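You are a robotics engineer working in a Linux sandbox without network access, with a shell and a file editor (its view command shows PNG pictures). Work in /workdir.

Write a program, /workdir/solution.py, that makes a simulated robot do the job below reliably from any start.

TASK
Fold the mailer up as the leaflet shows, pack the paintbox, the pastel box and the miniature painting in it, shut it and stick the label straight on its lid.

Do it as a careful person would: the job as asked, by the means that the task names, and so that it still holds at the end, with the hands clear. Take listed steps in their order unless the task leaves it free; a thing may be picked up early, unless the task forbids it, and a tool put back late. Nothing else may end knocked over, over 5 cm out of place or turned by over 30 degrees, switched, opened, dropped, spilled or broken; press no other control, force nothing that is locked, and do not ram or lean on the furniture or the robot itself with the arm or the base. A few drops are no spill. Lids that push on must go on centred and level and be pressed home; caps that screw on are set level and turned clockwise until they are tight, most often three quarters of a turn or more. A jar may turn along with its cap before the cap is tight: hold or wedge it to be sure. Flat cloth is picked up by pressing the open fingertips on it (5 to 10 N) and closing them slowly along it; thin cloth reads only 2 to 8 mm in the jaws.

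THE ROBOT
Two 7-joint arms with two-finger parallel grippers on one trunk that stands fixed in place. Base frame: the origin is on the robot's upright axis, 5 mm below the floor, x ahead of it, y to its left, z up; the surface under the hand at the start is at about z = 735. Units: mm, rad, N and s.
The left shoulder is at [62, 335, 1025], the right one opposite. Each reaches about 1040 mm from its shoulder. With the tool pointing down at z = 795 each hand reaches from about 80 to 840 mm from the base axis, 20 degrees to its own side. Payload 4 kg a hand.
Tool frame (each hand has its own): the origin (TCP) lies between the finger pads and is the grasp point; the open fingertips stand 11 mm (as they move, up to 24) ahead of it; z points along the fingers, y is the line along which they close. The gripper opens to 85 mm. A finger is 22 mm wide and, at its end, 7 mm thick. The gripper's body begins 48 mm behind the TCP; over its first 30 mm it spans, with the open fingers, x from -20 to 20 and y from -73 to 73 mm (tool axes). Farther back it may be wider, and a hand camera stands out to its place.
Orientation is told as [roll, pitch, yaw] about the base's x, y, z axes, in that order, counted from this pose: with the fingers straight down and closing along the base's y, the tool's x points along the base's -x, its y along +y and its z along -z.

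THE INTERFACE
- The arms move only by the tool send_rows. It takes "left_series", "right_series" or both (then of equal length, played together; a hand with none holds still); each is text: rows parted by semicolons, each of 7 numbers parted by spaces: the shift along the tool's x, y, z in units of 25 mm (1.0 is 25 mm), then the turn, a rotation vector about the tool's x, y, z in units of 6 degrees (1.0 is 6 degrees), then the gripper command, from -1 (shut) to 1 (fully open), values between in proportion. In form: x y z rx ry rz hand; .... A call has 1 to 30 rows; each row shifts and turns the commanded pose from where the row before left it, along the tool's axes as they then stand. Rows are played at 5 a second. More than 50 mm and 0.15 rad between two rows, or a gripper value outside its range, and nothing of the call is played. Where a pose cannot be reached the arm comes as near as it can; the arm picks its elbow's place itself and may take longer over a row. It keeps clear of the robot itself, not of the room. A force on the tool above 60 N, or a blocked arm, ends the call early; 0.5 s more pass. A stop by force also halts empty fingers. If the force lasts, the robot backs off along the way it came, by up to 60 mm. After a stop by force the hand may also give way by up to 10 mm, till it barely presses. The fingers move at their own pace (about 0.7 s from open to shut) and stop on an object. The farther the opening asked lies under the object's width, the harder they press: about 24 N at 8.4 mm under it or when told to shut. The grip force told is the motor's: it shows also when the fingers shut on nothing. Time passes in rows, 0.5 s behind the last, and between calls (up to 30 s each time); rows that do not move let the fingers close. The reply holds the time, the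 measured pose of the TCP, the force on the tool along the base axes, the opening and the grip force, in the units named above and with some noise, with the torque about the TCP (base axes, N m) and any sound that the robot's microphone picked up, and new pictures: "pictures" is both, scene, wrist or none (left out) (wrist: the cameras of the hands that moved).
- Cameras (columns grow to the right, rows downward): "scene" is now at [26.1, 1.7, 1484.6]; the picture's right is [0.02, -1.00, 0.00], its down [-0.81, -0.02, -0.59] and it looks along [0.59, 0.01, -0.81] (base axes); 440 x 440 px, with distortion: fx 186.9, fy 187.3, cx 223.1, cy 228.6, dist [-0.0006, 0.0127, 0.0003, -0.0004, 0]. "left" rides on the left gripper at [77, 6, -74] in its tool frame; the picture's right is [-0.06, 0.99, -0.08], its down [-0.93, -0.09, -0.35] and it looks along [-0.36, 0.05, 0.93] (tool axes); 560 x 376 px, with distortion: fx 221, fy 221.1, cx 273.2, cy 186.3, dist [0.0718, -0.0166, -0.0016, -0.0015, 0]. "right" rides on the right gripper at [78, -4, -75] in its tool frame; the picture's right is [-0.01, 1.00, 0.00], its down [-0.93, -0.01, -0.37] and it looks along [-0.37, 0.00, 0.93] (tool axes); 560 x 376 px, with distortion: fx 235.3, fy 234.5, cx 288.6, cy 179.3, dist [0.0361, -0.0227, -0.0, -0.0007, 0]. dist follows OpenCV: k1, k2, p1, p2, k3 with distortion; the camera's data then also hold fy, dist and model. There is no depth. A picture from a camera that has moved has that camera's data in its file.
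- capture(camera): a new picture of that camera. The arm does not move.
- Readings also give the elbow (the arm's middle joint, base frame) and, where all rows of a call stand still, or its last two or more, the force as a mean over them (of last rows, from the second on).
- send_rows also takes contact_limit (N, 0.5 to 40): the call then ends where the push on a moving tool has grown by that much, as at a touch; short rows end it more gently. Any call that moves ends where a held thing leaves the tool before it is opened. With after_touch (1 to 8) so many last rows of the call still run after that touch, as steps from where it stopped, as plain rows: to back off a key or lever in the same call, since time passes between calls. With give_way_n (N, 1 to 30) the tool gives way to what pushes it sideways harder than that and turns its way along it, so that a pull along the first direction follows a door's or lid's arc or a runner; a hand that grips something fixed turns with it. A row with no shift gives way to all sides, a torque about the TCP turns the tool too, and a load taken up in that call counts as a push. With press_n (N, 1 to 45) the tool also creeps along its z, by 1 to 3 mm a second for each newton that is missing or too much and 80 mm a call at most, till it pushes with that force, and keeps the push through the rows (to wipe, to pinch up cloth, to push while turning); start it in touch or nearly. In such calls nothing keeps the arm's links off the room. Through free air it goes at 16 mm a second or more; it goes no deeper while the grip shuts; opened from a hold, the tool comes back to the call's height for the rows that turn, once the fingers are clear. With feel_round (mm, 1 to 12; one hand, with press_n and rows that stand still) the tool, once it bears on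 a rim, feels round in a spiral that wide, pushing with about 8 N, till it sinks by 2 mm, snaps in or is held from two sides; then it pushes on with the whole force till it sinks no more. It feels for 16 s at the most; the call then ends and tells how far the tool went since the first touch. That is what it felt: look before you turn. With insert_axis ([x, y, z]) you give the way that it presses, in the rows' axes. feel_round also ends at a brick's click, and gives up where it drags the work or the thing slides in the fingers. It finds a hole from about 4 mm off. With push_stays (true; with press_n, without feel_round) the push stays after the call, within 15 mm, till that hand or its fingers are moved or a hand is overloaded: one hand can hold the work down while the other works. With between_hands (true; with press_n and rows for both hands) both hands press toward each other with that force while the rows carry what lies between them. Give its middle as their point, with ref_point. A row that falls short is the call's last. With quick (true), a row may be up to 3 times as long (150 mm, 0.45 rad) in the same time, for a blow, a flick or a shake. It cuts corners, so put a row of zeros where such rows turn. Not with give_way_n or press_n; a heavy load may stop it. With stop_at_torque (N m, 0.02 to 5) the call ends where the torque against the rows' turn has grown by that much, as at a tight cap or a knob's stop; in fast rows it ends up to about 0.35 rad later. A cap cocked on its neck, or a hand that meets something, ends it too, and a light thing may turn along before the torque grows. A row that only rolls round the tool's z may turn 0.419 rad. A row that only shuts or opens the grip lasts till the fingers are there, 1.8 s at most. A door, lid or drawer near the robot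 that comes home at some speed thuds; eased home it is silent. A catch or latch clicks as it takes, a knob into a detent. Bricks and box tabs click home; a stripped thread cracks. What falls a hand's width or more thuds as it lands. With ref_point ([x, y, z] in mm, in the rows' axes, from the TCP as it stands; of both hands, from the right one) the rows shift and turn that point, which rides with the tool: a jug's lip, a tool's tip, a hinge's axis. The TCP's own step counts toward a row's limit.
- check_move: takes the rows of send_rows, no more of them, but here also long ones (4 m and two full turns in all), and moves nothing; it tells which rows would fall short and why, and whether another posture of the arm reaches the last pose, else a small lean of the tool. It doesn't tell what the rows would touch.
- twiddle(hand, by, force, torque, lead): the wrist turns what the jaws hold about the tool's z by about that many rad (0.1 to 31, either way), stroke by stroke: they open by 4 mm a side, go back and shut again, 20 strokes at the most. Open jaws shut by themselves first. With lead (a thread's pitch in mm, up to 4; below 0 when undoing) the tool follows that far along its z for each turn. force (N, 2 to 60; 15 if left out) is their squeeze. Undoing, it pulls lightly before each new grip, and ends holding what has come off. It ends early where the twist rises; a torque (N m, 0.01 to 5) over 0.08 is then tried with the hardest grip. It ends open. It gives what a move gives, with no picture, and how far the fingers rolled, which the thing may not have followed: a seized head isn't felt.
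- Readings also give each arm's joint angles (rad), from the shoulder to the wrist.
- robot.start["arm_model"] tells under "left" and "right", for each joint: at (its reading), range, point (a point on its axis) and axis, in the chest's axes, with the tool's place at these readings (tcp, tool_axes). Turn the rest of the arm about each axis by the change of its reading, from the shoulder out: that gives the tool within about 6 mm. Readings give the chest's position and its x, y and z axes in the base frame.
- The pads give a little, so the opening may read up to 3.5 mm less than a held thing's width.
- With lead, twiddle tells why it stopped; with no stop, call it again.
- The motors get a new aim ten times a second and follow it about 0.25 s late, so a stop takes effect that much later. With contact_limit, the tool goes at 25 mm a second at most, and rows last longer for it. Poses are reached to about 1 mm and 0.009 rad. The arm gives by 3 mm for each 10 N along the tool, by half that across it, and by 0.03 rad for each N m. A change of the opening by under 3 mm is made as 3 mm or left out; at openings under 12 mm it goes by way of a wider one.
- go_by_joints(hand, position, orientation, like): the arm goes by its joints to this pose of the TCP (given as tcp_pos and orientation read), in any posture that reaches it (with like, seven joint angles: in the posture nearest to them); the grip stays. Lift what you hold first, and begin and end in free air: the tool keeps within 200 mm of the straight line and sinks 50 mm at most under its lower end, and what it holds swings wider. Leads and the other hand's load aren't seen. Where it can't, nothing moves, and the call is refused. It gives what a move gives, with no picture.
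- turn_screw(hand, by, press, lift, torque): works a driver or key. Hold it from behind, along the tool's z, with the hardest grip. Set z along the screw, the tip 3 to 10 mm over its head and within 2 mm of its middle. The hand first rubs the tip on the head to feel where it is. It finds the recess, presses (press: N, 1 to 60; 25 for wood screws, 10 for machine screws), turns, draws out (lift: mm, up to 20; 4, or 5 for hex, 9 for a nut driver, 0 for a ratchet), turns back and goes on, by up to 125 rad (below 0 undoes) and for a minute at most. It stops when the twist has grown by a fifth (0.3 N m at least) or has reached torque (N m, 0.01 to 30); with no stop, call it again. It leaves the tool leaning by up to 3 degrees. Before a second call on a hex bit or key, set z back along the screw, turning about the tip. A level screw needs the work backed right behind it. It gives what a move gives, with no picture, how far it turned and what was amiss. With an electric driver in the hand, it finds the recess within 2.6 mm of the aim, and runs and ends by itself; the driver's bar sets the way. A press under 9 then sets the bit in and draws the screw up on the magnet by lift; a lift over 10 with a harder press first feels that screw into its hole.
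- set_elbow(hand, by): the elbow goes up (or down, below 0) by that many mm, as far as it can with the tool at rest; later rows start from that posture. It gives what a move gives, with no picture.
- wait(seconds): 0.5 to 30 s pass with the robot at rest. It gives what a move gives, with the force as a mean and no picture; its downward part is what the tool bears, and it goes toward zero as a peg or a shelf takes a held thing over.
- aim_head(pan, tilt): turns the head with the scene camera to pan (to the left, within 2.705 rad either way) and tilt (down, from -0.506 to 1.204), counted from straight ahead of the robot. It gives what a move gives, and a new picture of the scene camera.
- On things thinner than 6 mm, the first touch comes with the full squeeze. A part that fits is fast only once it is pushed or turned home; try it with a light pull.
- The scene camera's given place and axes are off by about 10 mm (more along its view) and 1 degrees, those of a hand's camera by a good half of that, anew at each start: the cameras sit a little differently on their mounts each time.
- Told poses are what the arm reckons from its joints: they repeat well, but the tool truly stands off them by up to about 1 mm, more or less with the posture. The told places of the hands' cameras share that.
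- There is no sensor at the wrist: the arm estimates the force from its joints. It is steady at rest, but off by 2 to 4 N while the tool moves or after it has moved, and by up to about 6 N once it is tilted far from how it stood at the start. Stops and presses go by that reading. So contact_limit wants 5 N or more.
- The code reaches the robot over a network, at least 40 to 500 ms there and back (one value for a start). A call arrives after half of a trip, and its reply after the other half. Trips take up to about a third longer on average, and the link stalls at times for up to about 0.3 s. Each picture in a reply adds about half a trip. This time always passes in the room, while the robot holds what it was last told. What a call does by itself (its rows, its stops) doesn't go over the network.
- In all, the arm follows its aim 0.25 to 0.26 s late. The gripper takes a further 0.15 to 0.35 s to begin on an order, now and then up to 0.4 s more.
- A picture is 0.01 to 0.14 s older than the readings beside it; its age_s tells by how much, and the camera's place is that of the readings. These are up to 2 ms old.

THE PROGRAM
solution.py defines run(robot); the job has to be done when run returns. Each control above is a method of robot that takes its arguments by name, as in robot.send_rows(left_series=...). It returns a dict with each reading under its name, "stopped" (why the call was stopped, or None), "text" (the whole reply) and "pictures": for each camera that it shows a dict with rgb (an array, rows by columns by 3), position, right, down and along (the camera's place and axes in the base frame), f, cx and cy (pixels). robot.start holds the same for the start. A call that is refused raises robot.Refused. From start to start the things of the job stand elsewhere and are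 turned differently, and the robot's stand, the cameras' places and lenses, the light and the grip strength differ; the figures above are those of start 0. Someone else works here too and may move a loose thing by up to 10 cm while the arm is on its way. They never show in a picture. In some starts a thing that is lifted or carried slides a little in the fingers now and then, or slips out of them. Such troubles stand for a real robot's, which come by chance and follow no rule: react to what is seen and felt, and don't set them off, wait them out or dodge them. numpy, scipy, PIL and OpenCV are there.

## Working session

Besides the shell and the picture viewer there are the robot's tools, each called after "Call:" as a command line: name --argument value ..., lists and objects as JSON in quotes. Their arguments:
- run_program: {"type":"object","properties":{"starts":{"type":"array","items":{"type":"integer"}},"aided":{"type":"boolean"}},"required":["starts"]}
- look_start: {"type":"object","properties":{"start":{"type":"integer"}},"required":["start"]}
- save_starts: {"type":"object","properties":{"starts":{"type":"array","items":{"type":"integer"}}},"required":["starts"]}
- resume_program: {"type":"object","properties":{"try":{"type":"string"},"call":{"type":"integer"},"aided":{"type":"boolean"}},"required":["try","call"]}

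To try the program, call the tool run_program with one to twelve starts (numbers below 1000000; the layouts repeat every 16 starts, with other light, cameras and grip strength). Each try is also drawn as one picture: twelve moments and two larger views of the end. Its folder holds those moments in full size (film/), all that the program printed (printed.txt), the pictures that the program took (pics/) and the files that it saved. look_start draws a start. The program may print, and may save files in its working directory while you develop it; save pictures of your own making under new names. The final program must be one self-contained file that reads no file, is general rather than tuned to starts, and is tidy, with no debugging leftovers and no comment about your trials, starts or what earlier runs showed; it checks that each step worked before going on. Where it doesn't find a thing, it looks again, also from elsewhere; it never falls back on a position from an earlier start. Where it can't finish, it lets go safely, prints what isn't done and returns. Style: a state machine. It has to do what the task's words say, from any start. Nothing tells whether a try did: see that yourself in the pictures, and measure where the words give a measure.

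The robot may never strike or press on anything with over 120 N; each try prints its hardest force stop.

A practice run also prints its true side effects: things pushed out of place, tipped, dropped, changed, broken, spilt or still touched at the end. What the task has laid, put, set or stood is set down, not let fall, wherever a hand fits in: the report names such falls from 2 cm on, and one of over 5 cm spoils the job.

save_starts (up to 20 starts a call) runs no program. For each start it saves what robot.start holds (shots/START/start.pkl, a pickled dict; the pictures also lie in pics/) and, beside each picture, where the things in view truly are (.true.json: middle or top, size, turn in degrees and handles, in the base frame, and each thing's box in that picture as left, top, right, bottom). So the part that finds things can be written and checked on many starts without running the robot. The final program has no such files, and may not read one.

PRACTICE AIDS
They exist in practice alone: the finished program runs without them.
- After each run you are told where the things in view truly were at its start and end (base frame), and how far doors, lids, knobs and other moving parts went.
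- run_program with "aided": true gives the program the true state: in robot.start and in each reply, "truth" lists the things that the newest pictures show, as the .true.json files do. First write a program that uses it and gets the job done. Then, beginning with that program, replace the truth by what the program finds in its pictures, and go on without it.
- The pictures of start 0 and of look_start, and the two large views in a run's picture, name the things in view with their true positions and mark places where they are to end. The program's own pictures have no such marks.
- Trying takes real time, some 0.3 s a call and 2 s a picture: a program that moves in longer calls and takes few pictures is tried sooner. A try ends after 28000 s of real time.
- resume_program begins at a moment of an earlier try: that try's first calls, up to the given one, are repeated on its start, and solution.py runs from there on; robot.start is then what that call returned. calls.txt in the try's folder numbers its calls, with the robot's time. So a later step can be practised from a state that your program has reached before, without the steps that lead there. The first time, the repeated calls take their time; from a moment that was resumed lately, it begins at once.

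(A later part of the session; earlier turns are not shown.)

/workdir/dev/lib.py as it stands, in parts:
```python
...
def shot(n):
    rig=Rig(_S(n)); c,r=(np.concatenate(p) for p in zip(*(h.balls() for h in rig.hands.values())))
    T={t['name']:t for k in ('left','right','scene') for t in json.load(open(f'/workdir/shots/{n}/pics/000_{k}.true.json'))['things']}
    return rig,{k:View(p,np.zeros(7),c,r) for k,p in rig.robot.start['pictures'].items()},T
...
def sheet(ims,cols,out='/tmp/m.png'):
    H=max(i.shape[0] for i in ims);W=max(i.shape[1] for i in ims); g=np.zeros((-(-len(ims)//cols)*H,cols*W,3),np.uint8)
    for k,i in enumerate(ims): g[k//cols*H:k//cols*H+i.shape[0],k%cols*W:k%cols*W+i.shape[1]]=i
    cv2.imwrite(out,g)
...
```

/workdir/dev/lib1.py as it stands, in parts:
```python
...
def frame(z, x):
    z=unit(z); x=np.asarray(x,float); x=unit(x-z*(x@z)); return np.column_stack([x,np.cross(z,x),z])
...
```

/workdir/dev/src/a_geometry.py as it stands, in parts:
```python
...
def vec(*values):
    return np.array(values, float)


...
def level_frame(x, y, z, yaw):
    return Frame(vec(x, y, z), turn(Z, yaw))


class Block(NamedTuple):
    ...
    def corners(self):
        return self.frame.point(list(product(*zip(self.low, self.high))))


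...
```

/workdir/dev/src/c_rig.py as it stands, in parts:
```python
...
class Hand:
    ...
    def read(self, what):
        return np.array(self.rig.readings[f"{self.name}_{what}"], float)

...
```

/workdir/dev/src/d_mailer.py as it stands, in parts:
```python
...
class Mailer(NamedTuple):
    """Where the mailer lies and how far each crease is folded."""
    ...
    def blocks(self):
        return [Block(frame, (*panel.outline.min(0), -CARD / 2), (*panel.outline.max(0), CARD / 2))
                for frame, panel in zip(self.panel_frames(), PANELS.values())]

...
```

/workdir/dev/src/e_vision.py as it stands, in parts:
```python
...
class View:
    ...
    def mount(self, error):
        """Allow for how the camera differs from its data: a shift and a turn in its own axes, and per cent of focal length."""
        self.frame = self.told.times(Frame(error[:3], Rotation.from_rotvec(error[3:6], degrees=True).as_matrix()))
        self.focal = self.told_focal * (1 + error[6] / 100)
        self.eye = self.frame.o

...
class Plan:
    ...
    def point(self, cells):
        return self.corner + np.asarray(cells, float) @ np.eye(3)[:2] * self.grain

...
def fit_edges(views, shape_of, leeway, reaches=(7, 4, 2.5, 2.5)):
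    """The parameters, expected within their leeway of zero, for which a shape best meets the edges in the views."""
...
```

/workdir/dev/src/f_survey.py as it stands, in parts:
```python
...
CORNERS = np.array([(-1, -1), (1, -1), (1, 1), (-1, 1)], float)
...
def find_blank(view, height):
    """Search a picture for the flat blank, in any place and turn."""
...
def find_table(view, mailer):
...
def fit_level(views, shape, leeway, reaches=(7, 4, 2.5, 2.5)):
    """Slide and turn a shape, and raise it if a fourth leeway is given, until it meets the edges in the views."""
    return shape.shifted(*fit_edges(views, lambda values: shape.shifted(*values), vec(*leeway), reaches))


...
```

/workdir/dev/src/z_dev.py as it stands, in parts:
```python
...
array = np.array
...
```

```bash
cd /workdir && cat dev/steps.py
```

```text
HAND={1:'right',-1:'left'}
def low(pose):
    p,R,g=pose
    return min((p+R@V(x,y,tipz(g)))[2] for x in (-11,11) for y in (-g/2-5.5,g/2+5.5))
def lift(pose,z): return (pose[0]+Z*z,pose[1],pose[2])
def onto(pose,z): return lift(pose,z-low(pose))
def shift(pose,d): return (pose[0]+d,pose[1],pose[2])
def walk(E,n,t,g,roll,pre=4,yaw=9,L=110,pitch=45):
    """E edge point of finger A; n inward; t from B to A"""
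    Rb=frame(-Z,n); sg=np.sign(Rb[:,1]@t); w=g/2+2.7
    def RR(y,r,p): return rot(np.cross(n,Z),p)@rot(np.cross(t,n),y)@rot(np.cross(t,Z),r)@Rb
    def P(off,along,y,r,p,z,pre):
        q=T(E+t*along,RR(y,r,p),g,off); h=z-low(q)
        return shift(q,Z*h+n*(pre+max(h-2,0)**2/2/L))
    A=V(11,w*sg,-2); B=V(11,-w*sg,-2-2*w*np.tan(rad(roll))); d=-2*w/cosd(roll)
    return dict(hover=P(A,0,yaw,-1,-2,40,-10),near=[P(A,0,yaw,-1,-2,6,-8)],
      push=[P(A,0,yaw,-1,-2,-0.2,-5),P(A,0,yaw,-1,-2,-0.2,pre)],
      roll=[P(A,0,yaw,roll*k/3,0,0.8,pre) for k in (1,2,3)],
      swap=[P(A,0,0,roll,0,0.8,pre),P(B,d,-yaw,roll,0,0.8,pre)],
      under=[P(B,d,-yaw,roll/2,2,0.8,pre),P(B,d,-yaw,0,6,0.8,pre),P(B,d,0,0,18,0.8,pre),P(B,d,0,0,32,0.8,pre),P(B,d,0,0,pitch,0.8,pre+2)])
def pinpose(s,xy,g,lean,roll,z):
    R=rot(X,-roll)@rot(Y,s*lean)@frame(-Z,-s*X)
    return onto(T(V(*xy,0),R,g,V(-11,0,0)),z)
def level(b,s,xy):
    R=frame(-Z,-s*X); h=HAND[s]
    b.do(h,[T(V(*xy,60),R,0),T(V(*xy,8),R,0)])
    b.do(h,T(V(*xy,-8),R,0),step=2,contact_limit=5); b.o[2]+=b.tip(h)[2]; log('origin',b.o,b.th['mailer']['yaw'])
    b.do(h,T(V(*xy,50),R,0))
def dowalk(b,h,w,cam=None):
    b.do(h,[w['hover']]+w['near'])
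    for k in ('push','roll','swap','under'):
        b.do(h,w[k],step=4,rstep=0.07,settle=1); b.show(k,h,cam)
def pinY(s,xy,lean,rock,z,cam=1):
    """closed finger, stiff along y; rock>0 leans to +y"""
    R=rot(X,-rock)@rot(Y,s*lean)@frame(-Z,cam*Y)
    return onto(T(V(*xy,0),R,0),z)
def pin(b,h,pose,F=30,lat=(0,0),hov=50):
    b.do(h,[lift(pose,hov),lift(pose,6)])
    d=b.comp(h)@V(*lat,-F)
    b.do(h,[pose,shift(pose,d)],step=4,settle=2); return d
def touch(p,n,R,g,gap=0):
    """fingertip centre over p, its most advanced corner on the plane through p; n = push direction"""
    adv=max((R@V(x,y,0))@n for x in (-11,11) for y in (-g/2-5.5,g/2+5.5))
    return T(p-n*(adv+gap),R,g)
def frontpt(a,r,x): return V(x,-57.5-r*cosd(a)-1.5*sind(a),1.5+r*sind(a)-1.5*cosd(a))
def backpt(a,r,x): return frontpt(a,r,x)*V(1,-1,1)
def front1(b,s,x):
    R=rot(X,45)@frame(-Z,Y)
    def F(a): return T(frontpt(a,69.6,x),R,44,V(11,0,-14)) if a<=45 else T(frontpt(a,55.6,x),R,44,V(11,0,0))
    b.do(HAND[s],[F(a) for a in (28,36,45,55,66)],step=6,settle=1); b.show('f66',None,HAND[s])
    b.do(HAND[s],[F(45),F(30),shift(F(30),V(0,-25,-5)),shift(F(30),V(0,-30,40))],step=12); b.show('frel',None,HAND[s])
def backpose(s,a,u=0):
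    pitch=np.interp(a,[8,90,130],[45,45,25]); yaw=np.interp(a,[25,70],[0,12])
    R=rot(X,-np.interp(a,[100,130],[0,10]))@rot(Z,s*yaw)@rot(Y,s*pitch)@frame(-Z,-s*X)
    x=np.interp(a,[8,20,70,130],[80,74,66,55])*(1-u); r=np.interp(a,[8,30],[205,203])*(1-u)+62*u; n=V(0,-sind(a),cosd(a))
    g=np.interp(a,[8,25],[14,0])
    c=np.array([R@V(i,j,-k) for i in (-11,11) for j in (-6-g/2,6+g/2) for k in range(36)])
    adv=(c[x+s*c[:,0]<83]@n).max()
    return T(backpt(a,r,s*x)-n*adv,R,g)
def frontpose(s,a):
    R=rot(X,np.interp(a,[30,90,150],[28,20,12]))@frame(-Z,-s*X)
    r=np.interp(a,[30,60,110,150],[66,58,52,62]); n=V(0,sind(a),cosd(a)); d=V(0,-cosd(a),sind(a))
    c=np.array([R@V(i,j*(6 if k<5 else 13),-k) for i in (-11,11) for j in (-1,1) for k in range(36)])
    c=c-d*(c@d).min()*(a<90)*np.interp(a,[60,90],[1,0])*0
    adv=(c[r+c@d<69.6]@n).max()
    return T(frontpt(a,r,s*26)-n*adv,R,0)
def bear(b,h,pose,n=7,fmax=30):
    b.do(h,pose,step=5)
    for i in range(n):
        e=pose[0]-b.meas(h)[0]; d=b.at(h)[0]+0.7*e-pose[0]; f=np.linalg.norm(np.linalg.solve(b.comp(h),d))
        b.do(h,shift(pose,d*min(1,fmax/f)),step=4,settle=3); log('   bear',e,round(f))
def stage1(b,s):
    M,P=HAND[s],HAND[-s]
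    p=(-s*50,49)
    d=pin(b,P,pinY(-s,p,30,6,3),34)
    w=walk(V(s*25,-127.1,0),Y,s*X,44,16)
    b.do(M,lift(w['hover'],30))
    dowalk(b,M,w)
    b.do(P,[shift(pinY(-s,p,30,r,3),d) for r in (0,-9)],rstep=0.07)
    front1(b,s,0)
    b.by(P,V(0,0,50),step=15)
    b.snap(M); b.truthframe()
    pin(b,P,pinpose(-s,(-s*10,-12),0,30,-10,3),36)
def sidept(s,x0,a,r,y): return V(s*(x0+r*cosd(a)+1.5*sind(a)),y,1.5+r*sind(a)-1.5*cosd(a))
def about(pose,c,R): return (c+R@(pose[0]-c),R@pose[1],pose[2])
def winggrip(s,a,l,w,g,r=28,y=192):
    q=T(V(s*(87+r),y,1.5),frame(-s*X,Y),g)
    q=about(q,V(s*87,0,1.5),rot(Y,-s*w)); q=about(q,V(0,127.7,1.5),rot(X,l)); return about(q,V(0,57.5,1.5),rot(X,a))

def back(b,s):
    M,P=HAND[s],HAND[-s]
    w=walk(V(s*83,275,0),-s*X,Y,14,30,yaw=14,pre=3.5,L=300)
    b.do(M,[lift(b.at(M),60),shift(w['hover'],V(s*110,-300,80)),shift(w['hover'],V(s*60,-60,60))])
    dowalk(b,M,w,M)
    b.do(M,[backpose(s,a) for a in range(10,41,3)],step=15,settle=1); b.show('b40',M,P)
    b.do(M,[backpose(s,a) for a in range(45,101,5)],step=25,settle=1); b.show('b100',M,P)
    b.do(M,[backpose(s,a) for a in range(94,43,-10)],step=40); b.show('b50',M,P)
    b.do(P,[lift(b.at(P),40)],step=10)
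    pin(b,P,onto(T(V(-s*164,0,0),rot(Y,-s*40)@frame(-Z,Y),0),3),45,(0,1)); b.show('pin',P,P)
    b.do(M,[backpose(s,a) for a in range(50,131,8)],step=30,settle=1); b.show('b130',M,P)
    b.do(M,[backpose(s,130,1),backpose(s,138,1)],step=15)
    bear(b,M,backpose(s,149,1)); b.show('b149',M,P)
    b.do(M,[backpose(s,135,1),backpose(s,128,1),backpose(s,128)]+[backpose(s,a) for a in range(120,69,-10)],step=30); b.show('rel',M,P)

# ---- card model: name: (parent, hinge point, outward direction, outline) in the flat blank's frame
def _panels():
    P={'base':(None,(0,0),(0,1),[(-98,-57.5),(98,-57.5),(98,57.5),(-98,57.5)]),
       'front':('base',(0,-57.5),(0,-1),[(95,-57.5),(-95,-57.5),(-95,-127.1),(95,-127.1)]),
       'back':('base',(0,57.5),(0,1),[(-95,57.5),(95,57.5),(95,127.7),(-95,127.7)]),
       'lid':('back',(0,127.7),(0,1),[(-87,127.7),(87,127.7),(87,239),(-87,239)]),
       'tuck':('lid',(0,239),(0,1),[(-83,239),(83,239),(83,281),(77,297),(61,303),(-61,303),(-77,297),(-83,281)])}
    for s in (1,-1):
        m=lambda pts,t=1:[(s*x,t*y) for x,y in pts]
        for t,w in ((-1,'front'),(1,'back')): P['ear',s,t]=(w,(s*95,0),(s,0),m([(95,61),(149,61),(149,112),(125,125),(95,126)],t))
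        P['wing',s]=('lid',(s*87,0),(s,0),m([(87,130),(100,131),(120,143),(135,160),(148,180),(148,215),(87,232)]))
        P['outer',s]=('base',(s*98,0),(s,0),m([(98,-59),(168,-59),(168,59),(98,59)]))
        P['top',s]=(('outer',s),(s*168,0),(s,0),m([(168,-56),(175,-55),(175,55),(168,56)]))
        P['inner',s]=(('top',s),(s*175,0),(s,0),m([(175,-55),(243.5,-52),(243.5,52),(175,55)]))
    return P
PANELS=_panels(); CARD={}
def placed(ang):
    out={None:(np.eye(3),V(0,0,1.5))}
    for k,(par,h,d,_) in PANELS.items():
        R,t=out[par]; S=rot(V(d[1],-d[0],0),ang.get(k) or 0); h=V(*h,0); out[k]=(R@S,t+R@(h-S@h))
    return out
FINGER=np.array([V(i,j*(6 if k<5 else 13),-k) for i in (-11,0,11) for j in (-1,0,1) for k in range(40)])
def sidetool(s,lean,yaw=0): return rot(Z,-s*yaw)@rot(Y,s*lean)@frame(-Z,-Y)
def earpose(s,t,e,wall,gap=0):
    if t>0: R=rot(X,-np.interp(e,[10,60],[22,0]))@sidetool(s,np.interp(e,[10,50,100,150],[45,52,50,40]),np.interp(e,[50,150],[0,36]))
    else: R=rot(X,np.interp(e,[10,70],[10,0]))@sidetool(s,np.interp(e,[0,80],[0,25]),np.interp(e,[0,80],[-20,0]))
    Q,o=placed({'front':wall,'back':wall,('ear',s,t):e})['ear',s,t]
    c0=V(s*(95+np.interp(e,[30,80,110,150],[45,38,38,44])),t*(57.5+12),0); c=FINGER@R.T@Q+c0
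    adv=c[s*c[:,0]<149,2].max(); p=o+Q@(c0-Z*(1.5+adv+gap)); p[2]=6.5-(FINGER@R[2]).min()
    return T(p,R,0)
def basepin(s,xy,lean=30): return onto(T(V(*xy,0),sidetool(s,lean),0),3)
def ears(b,s,top=150,dwell=10):
    M,P=HAND[s],HAND[-s]
    for t,w in ((1,'back'),(-1,'front')):
        CARD['ear',s,t]=-10
        p0=earpose(s,t,-10,CARD[w],10)
        b.do(M,[shift(p0,V(s*50,0,30)),shift(p0,V(s*35,0,0)),p0]); b.show('pre',M,M)
        CARD['ear',s,t]=None
        for e0,e1 in ((-10,top),): b.do(M,[earpose(s,t,e,CARD[w]) for e in np.linspace(e0,e1,20)],step=10,settle=1); b.show('ear%d'%e1,M,M)
        wait(b,dwell)
        b.do(M,[earpose(s,t,e,CARD[w]) for e in np.linspace(top,70,6)]+[shift(earpose(s,t,70,CARD[w]),V(s*65,0,20))],step=20); b.show('rel',M,M)
        CARD['ear',s,t]=88
def pads(g,sides=(-1,1)): return np.array([V(i,j*(g/2+w*(6 if k<5 else 13)),-k) for i in (-11,11) for j in sides for w in (0,1) for k in range(40)])
def flappose(s,a):
    R=rot(Y,s*45)@frame(-Z,rot(Z,s*np.interp(a,[45,85],[0,90]))@(-s*X)); g=np.interp(a,[8,25],[14,0])
    Q,o=placed({('outer',s):a})['outer',s]; c0=V(s*np.interp(a,[8,25,60,90],[240,232,228,215]),np.interp(a,[20,80],[0,-10]),0)
    c=pads(g)@R.T@Q+c0; adv=c[s*c[:,0]<243.5,2].max()
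    return T(o+Q@(c0-Z*(1.5+adv)),R,g)
def rolltool(s,lam,tilt): return rot(Y,s*lam)@rot(X,tilt)@frame(-Z,-Y)
def rollpose(s,f,rho=36,gap=0.5):
    lam=min(45,90-f/2); u=np.clip(f/140,0,1); R=rolltool(s,lam,26*u); up=-np.sign(R[0,1])*s
    Q,o=placed({('outer',s):90,('top',s):min(f,70),('inner',s):max(f-70,0)})['inner',s]
    adv=(pads(0,[up])@R.T@Q)[:,2].max(); p=o+Q@V(s*(175+rho),-10+30*u,-1.5-adv)
    g=(99.5+gap-s*p[0])/cosd(lam)
    if f<90: g=max(g,np.interp(f,[0,60],[30,60]))
    return T(p,R,g,V(0,up*g/2,0))
def side(b,s):
    M,P=HAND[s],HAND[-s]
    w=walk(V(s*243.5,8,0),-s*X,Y,14,30,yaw=14,pre=3.5,L=145)
    b.do(M,[T(V(s*250,0,80),sidetool(s,20,-45),0),w['hover']])
    CARD['outer',s]=None
    dowalk(b,M,w)
    for a0,a1 in ((8,25),(25,90)): b.do(M,[flappose(s,a) for a in np.linspace(a0,a1,9)],step=14,settle=1); b.show('flap%d'%a1,M,M)
    for a0,a1 in ((0,90),(90,166)): b.do(M,[rollpose(s,a) for a in np.linspace(a0,a1,12)],step=8,settle=2); b.show('roll%d'%a1,M,M)
    p=T(V(s*95,20,18),rolltool(s,0,26),18)
    b.do(M,p,step=5,settle=1); b.show('down',M,M)
    b.do(M,(None,None,4),settle=3); b.show('pinch',M,M); p=b.at(M)
    for F in (35,50,60,35): b.do(M,shift(p,b.comp(M)@V(0,0,-F)-Z*4),step=2,settle=2); b.show('press',M,M)
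    CARD.update({('outer',s):90,('top',s):90,('inner',s):90})
TRAY={'front':90,'back':89,'lid':1,**{(k,s):90 for k in ('outer','top','inner') for s in (1,-1)},**{('ear',s,t):90 for s in (1,-1) for t in (1,-1)}}
def pack(b):
    h='left'; z=3
    for name in ('miniature painting','pastel box','paintbox'):
        b.snap('scene'); t=b.th[name]; c=b.W.T@(t['centre']-b.o); L,Wd,H=t['size']; yaw=t['yaw']-np.degrees(np.arctan2(b.W[1,0],b.W[0,0]))
        if name=='paintbox': Rp=rot(X,5)@frame(-Z,-X); Rg=rot(Z,(yaw+90)%180-90)@frame(-Z,-X); y=-9; b.do(h,[T(V(-300,0,200),frame(-Z,d),60) for d in (X,Y)])
        else: Rp=rot(X,12)@frame(-Z,-Y); Rg=rot(Z,(yaw-90+10)%180-10)@Rp; y=-2
        g=T(V(c[0],c[1],6),Rg,Wd); op=(g[0],g[1],Wd+28)
        b.do(h,[lift(op,130),op],settle=1); b.do(h,(None,None,0),settle=3); b.show('grip',h)
        p=T(V(0,y,6+z),Rp,Wd); p=(p[0],p[1],0)
        b.do(h,[lift(b.at(h),130),shift(p,V(-200,-70,130-z)),shift(p,V(0,-70,130-z)),shift(p,V(0,-20,85-z)),shift(p,V(0,0,70-z))]); b.show('over',h,h)
        b.do(h,lift(p,1),step=12,settle=1); b.show('down',h,h)
        b.do(h,(None,None,Wd+8),settle=3); p=b.at(h)
        b.do(h,[lift(p,75-z),shift(p,V(0,-70,130-z)),shift(p,V(-200,-70,130-z))],step=25); b.show('out',h,h); z+=H
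def holdwall(b,s):
    h=HAND[s]; R=rolltool(s,0,32); p=T(V(s*95,-22,42),R,10); op=(p[0],R,36)
    b.do(h,[shift(op,V(s*20,-75,70)),shift(op,V(0,-28,45)),op],step=20,settle=1); b.do(h,(None,None,0),settle=3)
    b.by(h,b.comp(h)@V(0,0,-8),settle=1); b.show('hold',h)
def leavewall(b,s):
    h=HAND[s]; b.do(h,(*b.meas(h),None)); b.do(h,(None,None,30),settle=3); p=b.at(h)
    b.do(h,[shift(p,V(0,-28,45)),shift(p,V(s*20,-75,70))],step=20)
def wingpose(s,e,gap=0):
    R=rot(X,np.interp(e,[0,50,100,160],[-5,0,15,25]))@sidetool(s,np.interp(e,[40,160],[62,45]))
    Q,o=placed({**CARD,('wing',s):e})['wing',s]; c0=V(s*(87+np.interp(e,[20,70,120,160],[50,42,42,52])),190,0); c=FINGER@R.T@Q+c0
    adv=c[s*c[:,0]<148,2].max()
    return T(o+Q@(c0-Z*(1.5+adv+gap)),R,0)
def wing(b,s,top=162,dwell=10):
    h=HAND[s]; p0=wingpose(s,0,12)
    b.do(h,[shift(p0,V(s*110,-100,20)),shift(p0,V(s*70,0,10)),p0]); b.show('pre',h,h); CARD['wing',s]=None
    b.do(h,[wingpose(s,e) for e in np.linspace(0,top,20)],step=10,settle=1); b.show('wing',h,h); wait(b,dwell)
    b.do(h,[wingpose(s,e) for e in np.linspace(top,75,6)]+[shift(wingpose(s,75),V(s*65,-30,20))],step=20); b.show('rel',h,h); CARD['wing',s]=95
def tuckpose(s,a,g,out=0,lean=75):
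    Q,o=placed({**CARD,'tuck':a})['tuck']; R=frame(V(-s*sind(lean),-cosd(lean),0),Y)
    p=T(o+Q@(V(s*60,239+42,0)-R[:,2]*out),Q@R,3)
    return (p[0],p[1],g)
def tuck(b,s,top=95,dwell=8):
    h=HAND[s]
    b.do(h,[tuckpose(s,0,50,110),tuckpose(s,0,50)],settle=1); b.show('pre',h,h); CARD['tuck']=None
    b.do(h,(None,None,0),settle=3); b.show('grip',h,h)
    for a0,a1 in ((0,30),(30,top)): b.do(h,[tuckpose(s,a,0) for a in np.linspace(a0,a1,8)],settle=1); b.show('tuck',None,h)
    wait(b,dwell)
    b.do(h,[tuckpose(s,a,0) for a in np.linspace(top,60,5)]); b.do(h,(None,None,30),settle=2)
    b.do(h,tuckpose(s,60,30,90)); b.show('rel',h,h); CARD['tuck']=55
def lidpt(L,Tk,r,panel):
    Q,o=placed({**CARD,'lid':L,'tuck':Tk})[panel]; return o+Q@V(0,239+r,-1.5)
def shuttool(s,tilt): return rot(X,tilt)@frame(-Z,-s*X)
def diepose(s,L,Tk,gap,r=45):
    t0=np.interp(L,[0,20],[-20,-35])
    R=shuttool(s,t0+L); rear=np.sign(R[1,1]); B=lidpt(L,Tk,r,'tuck')+X*s*40
    n=rot(X,L+CARD['back']-90)@Y; g=(lidpt(L,Tk,0,'lid')-B)@n/(rear*R[:,1]@n)+gap
    return T(B,R,g,V(0,-rear*g/2,0))
def lidpose(s,L,tilt,g,a=30):
    R=shuttool(s,tilt); rear=np.sign(R[1,1])
    return T(lidpt(L,0,-a,'lid')+X*s*40,R,g,V(0,rear*g/2,0))
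def shut(b,s):
    h=HAND[s]; o=HAND[-s]
    p0=diepose(s,0,52,30)
    b.do(h,[lift(b.at(h),60),shift(p0,V(s*60,0,70)),lift(p0,25)],settle=1); b.show('pre',h,o); CARD['lid']=None
    b.do(h,[diepose(s,0,a,np.interp(a,[52,100],[30,15])) for a in np.linspace(52,110,8)],step=6,settle=1); b.show('t110',h,o)
    b.do(h,diepose(s,0,110,0),step=3,settle=2); b.show('die',h,o)
    for a0,a1 in ((0,25),(25,50),(50,62)): b.do(h,[diepose(s,a,110,0) for a in np.linspace(a0,a1,7)],settle=1); b.show('lid%d'%a1,h,o)
    b.do(h,[lidpose(s,62,35,55),lidpose(s,62,20,70),lidpose(s,64,10,70)],step=6,settle=1); b.show('open',h,o)
    b.do(h,[lidpose(s,a,10,70) for a in (70,76,82,86,91)],step=5,settle=1); b.show('down',h,o)
    b.by(h,b.comp(h)@V(0,0,-15),step=2,settle=2); b.show('press',h,o); wait(b,10)
    b.by(h,Z*60,step=5,settle=2); b.show('up',h,o)
def labeltool(psi,pitch,cam=1):
    """approach from the left for psi>0"""
    d=V(sind(psi),cosd(psi),0)
    return rot(X,-pitch)@frame(d,cam*np.cross(d,Z))
```

```bash
cd /workdir && ls runs | tail -50 | tr '\n' ' '; ls runs/051*; python3 - <<'E'
exec(open('/workdir/dev/lib.py').read())
SCORES=[]
ims=[];out={}
for n in range(16):
    rig,V,T=shot(n); v=V['scene']
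    m=fit_level([v],find_blank(v,730),(15,15,4),(3,2.5))
    t=T['mailer']; mt=Mailer(level_frame(*t['centre'][:2],t['centre'][2]-1.5,t['yaw']),{})
    def sh(p):
        v.mount(p); return mt
    v.mount(fit_edges([v],sh,vec(7,7,14,.8,.8,.8,1)*.4,(8,5,3,2)))
    tab=find_table(v,mt); out[n]=(mt,tab,T)
    im=np.full((250,400,3),255,np.uint8)
    P=lambda p:np.int32(np.c_[200-np.atleast_2d(p)[:,1]/4,275-np.atleast_2d(p)[:,0]/4])
    cv2.polylines(im,[P(tab.frame.point(CORNERS*tab.half@np.eye(3)[:2]))],True,(0,100,200))
    for b in tab.leaflet[:1]+mt.blocks(): cv2.polylines(im,[cv2.convexHull(P(b.corners()))],True,(0,0,0))
    for k,t in T.items():
        if 'centre' in t and 'size' in t and not k.startswith('mailer'):
            f=level_frame(*t['centre'],t['yaw']); cv2.polylines(im,[P(f.point(CORNERS*np.array(t['size'][:2])/2@np.eye(3)[:2]))],True,(255,0,0) if 'label' in k else (0,150,0))
    cv2.circle(im,tuple(P(vec(480,0,0))[0].tolist()),2,(0,0,255),-1); cv2.putText(im,str(n),(5,15),0,.5,(0,0,0))
    ims.append(im)
    if n==0: print(list(T))
sheet(ims,4)
import pickle; pickle.dump({n:(tuple(a.frame),(tuple(b.frame),b.half,[(tuple(k.frame),k.low,k.high) for k in b.leaflet]),T) for n,(a,b,T) in out.items()},open('/workdir/dev/layouts.pkl','wb'))
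E
```

```text
015_start13 016_start13 017_start15 018_start15 019_start15 020_start15 021_start15 022_start15 023_start15 024_start15 025_start15 026_start15 027_start15 028_start15 029_start15 030_start15 031_start15 032_start15 033_start15 034_start15 035_start15 036_start15 037_start15 038_start15 039_start15 040_start15 041_start15 042_start15 043_start15 044_start15 045_start15 046_start15 047_start15 048_start15 049_start15 050_start15 051_start15 052_start15 055_start16 055_start17 055_start18 055_start19 055_start20 055_start21 055_start22 055_start23 055_start24 055_start25 055_start26 055_start27 calls.txt
data.txt
film
film.png
log.txt
pics
printed.txt
solution.py
['mailer', 'paintbox', 'mailer inside', 'pastel box', 'miniature painting', 'label', 'mailer right wall top', 'mailer right outer wall', 'mailer right inner wall', 'mailer right back ear', 'mailer right front ear', 'label feeder', 'mailer back wall', 'mailer front wall', 'mailer right lid wing', 'mailer lid']
```

View /tmp/m.png

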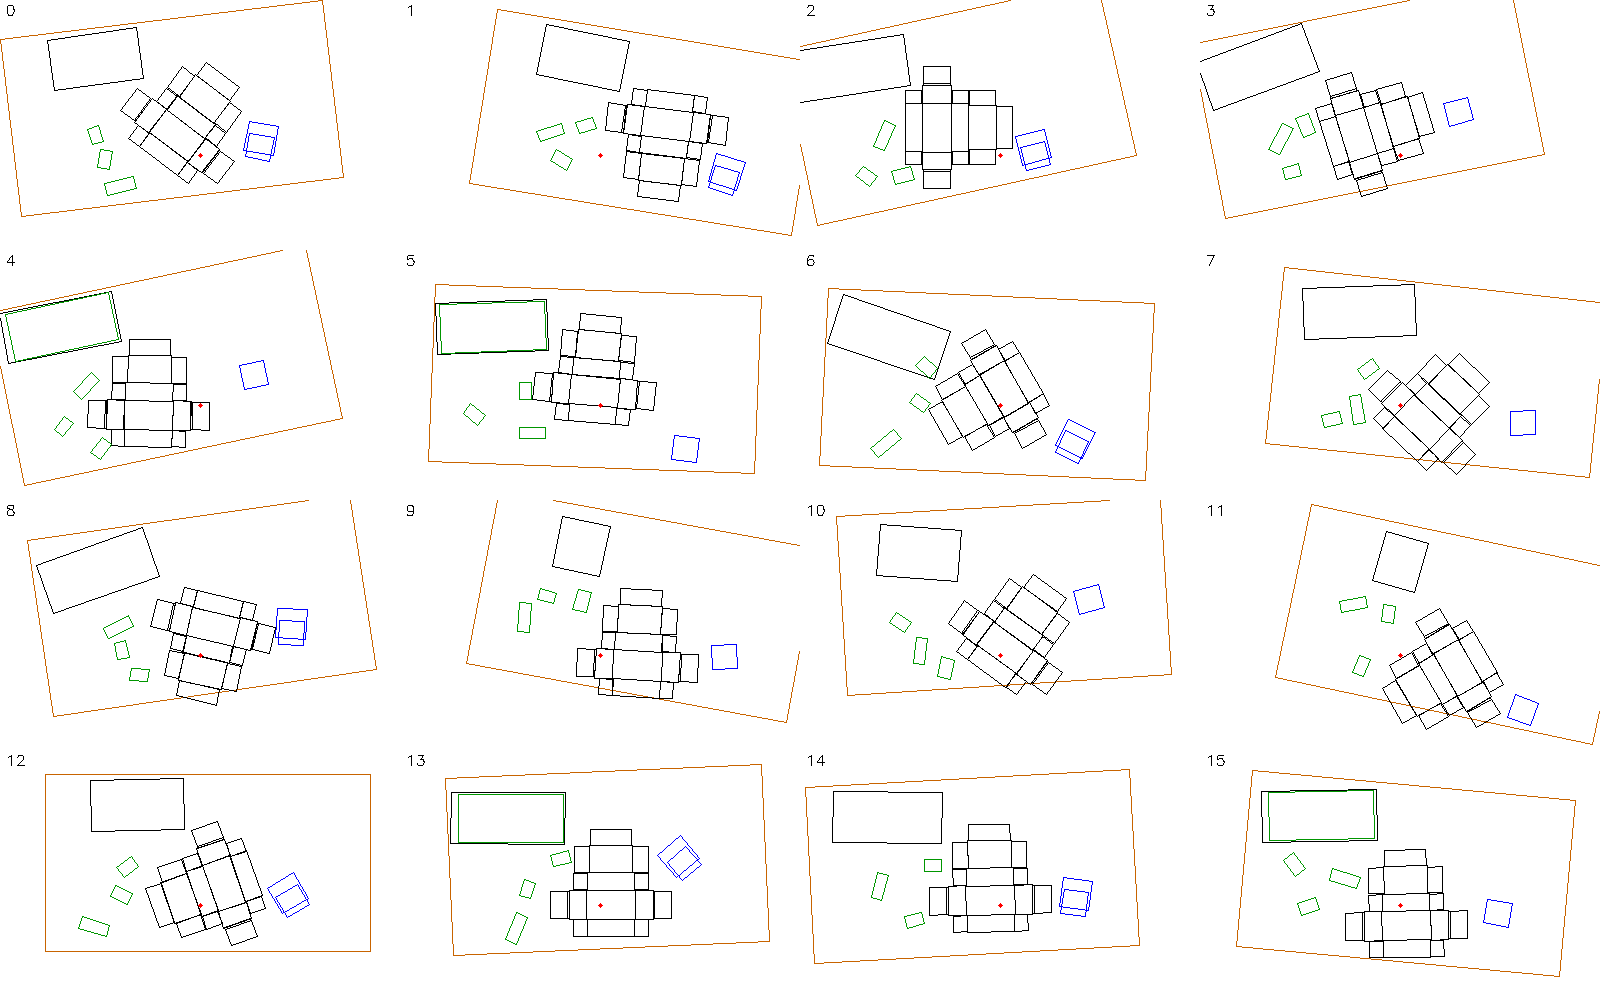

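```bash
cd /workdir && for r in 040 045 049 051; do echo "== $r"; awk '/^def labeltool|^def shut\(|^def side\(/{n=NR} {a[NR]=$0} END{for(i=NR-22;i<=NR;i++)print a[i]}' runs/${r}_*/solution.py | sed -n '/^def run/,$p' | cut -c1-230; done; sed -n '/^def frame/,+3p;/^def T(/,+3p' dev/lib1.py
```

```text
== 040
def run(robot):
    b=Bot(robot); s=-1; M,P=HAND[s],HAND[-s]
    R=rolltool(s,0,26)
    def at(g,z,gg=None): p=T(V(s*(100-g/2),20,z),R,g); return (p[0],p[1],g if gg is None else gg)
    b.do(M,[at(36,39)],step=3,settle=2); b.do(M,[at(36,19)],step=5,settle=1); b.show('deep',M,M)
    b.do(M,[at(36,19,0),at(36,19,0),at(20,20,0)],step=5,settle=2); b.show('pinch',M,M)
    for i in range(2): b.do(M,[at(b.last[M+'_opening'],21,0)],step=3,settle=3); b.show('pinch',M,M); log(b.last[M+'_gripper_force'])
    p=at(10,14,0)
    for F in (20,35,45,55,35): b.do(M,shift(p,b.comp(M)@V(0,0,-F)),step=2,settle=2); b.show('press',M,M)
== 045
def run(robot):
    b=Bot(robot); CARD.update(TRAY); CARD.update({('wing',1):93,('wing',-1):93,'lid':None,'back':91,'tuck':52})
    s=-1; h='left'; o='right'
    for a0,a1 in ((0,25),(25,50),(50,63)): b.do(h,[diepose(s,a,110,0) for a in np.linspace(a0,a1,7)],settle=1); b.show('lid%d'%a1,h,o)
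    b.do(h,[lidpose(s,63,25,62,45),lidpose(s,63,15,80,45),lidpose(s,65,5,80,45)],step=6,settle=1); b.show('open',h,o)
    b.do(h,[lidpose(s,a,5,80,45) for a in (70,76,82,86,89)],step=5,settle=1); b.show('down',h,o)
    b.by(h,b.comp(h)@V(0,0,-15),step=2,settle=2); b.show('press',h,o); wait(b,10)
    b.by(h,Z*60,step=5,settle=2); b.show('up',h,o); wait(b,20); b.show('end',None,'scene')
== 049
def run(robot):
    b=Bot(robot); h='left'
    def sh(t):
        b.snap('right'); l=b.new.get('label',{}); f=b.new.get('label feeder',{}); b.show(t,h); log('      ',l.get('centre'),l.get('foot_top_z'),l.get('tilt'),f.get('centre'))
    R=labeltool(60,0); p=T(V(-29,-38,0),R,0); op=(p[0],R,20)
    b.do(h,[shift(b.at(h),V(-20,-20,0)),shift(op,-R[:,2]*20),op],settle=1); b.do(h,p,settle=4); sh('grip')
    for a in (10,20,30):
        b.do(h,about(p,V(0,-16,0),rot(X,-a)),rstep=0.07,settle=3); sh('a%d'%a)
    for i in range(8):
        b.by(h,V(0,0,4),step=2,settle=4); sh('up')
== 051
def run(robot):
    b=Bot(robot); h='left'
    def sh(t):
        b.snap('right'); l=b.new.get('label',{}); b.show(t); log('      ',l and b.W.T@(l['centre']-b.o),l.get('foot_top_z'),l.get('tilt'),l.get('yaw'))
    b.o=V(491,-16,726.1); b.W=rot(Z,-85.3)
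    P=lambda z,p,dy=0: T(V(1,-36+dy,72+z),labeltool(60,p),0)
    b.go(left=[lift(b.at(h),30),shift(P(90,10),V(60,60,0)),P(75,10)],right=lift(b.at('right'),100))
    Rr=rot(Y,15)@frame(-Z,-X)
    b.do('right',T(V(110,10,150),Rr,0),settle=2); sh('hover')
    for z in (45,35,27,22):
        b.do(h,P(z,15,2),step=3,settle=3); sh('z%d'%z)
    b.do('right',[T(V(60,35,100),Rr,0),onto(T(V(60,35,0),Rr,0),76)]); b.by('right',V(0,0,-7),step=2,settle=3); sh('press')
    b.do(h,(None,None,12),settle=3); sh('open')
    for i in range(3): b.by(h,V(-4,-9,2),step=3,settle=3); sh('back')
def frame(z, x):
    z=unit(z); x=np.asarray(x,float); x=unit(x-z*(x@z)); return np.column_stack([x,np.cross(z,x),z])
def tipz(g): return np.sqrt(57.5**2-(g/2-5.7)**2)-33.2
LOG=open('log.txt','w'); DATA=open('data.txt','w')
def T(tip,R,g,off=(0,0,0)):
    """pose with the fingertip point (plus tool-frame offset) at tip"""
    return (np.asarray(tip,float)-R@(V(0,0,tipz(g))+off),R,g)
def wait(b,t):
```

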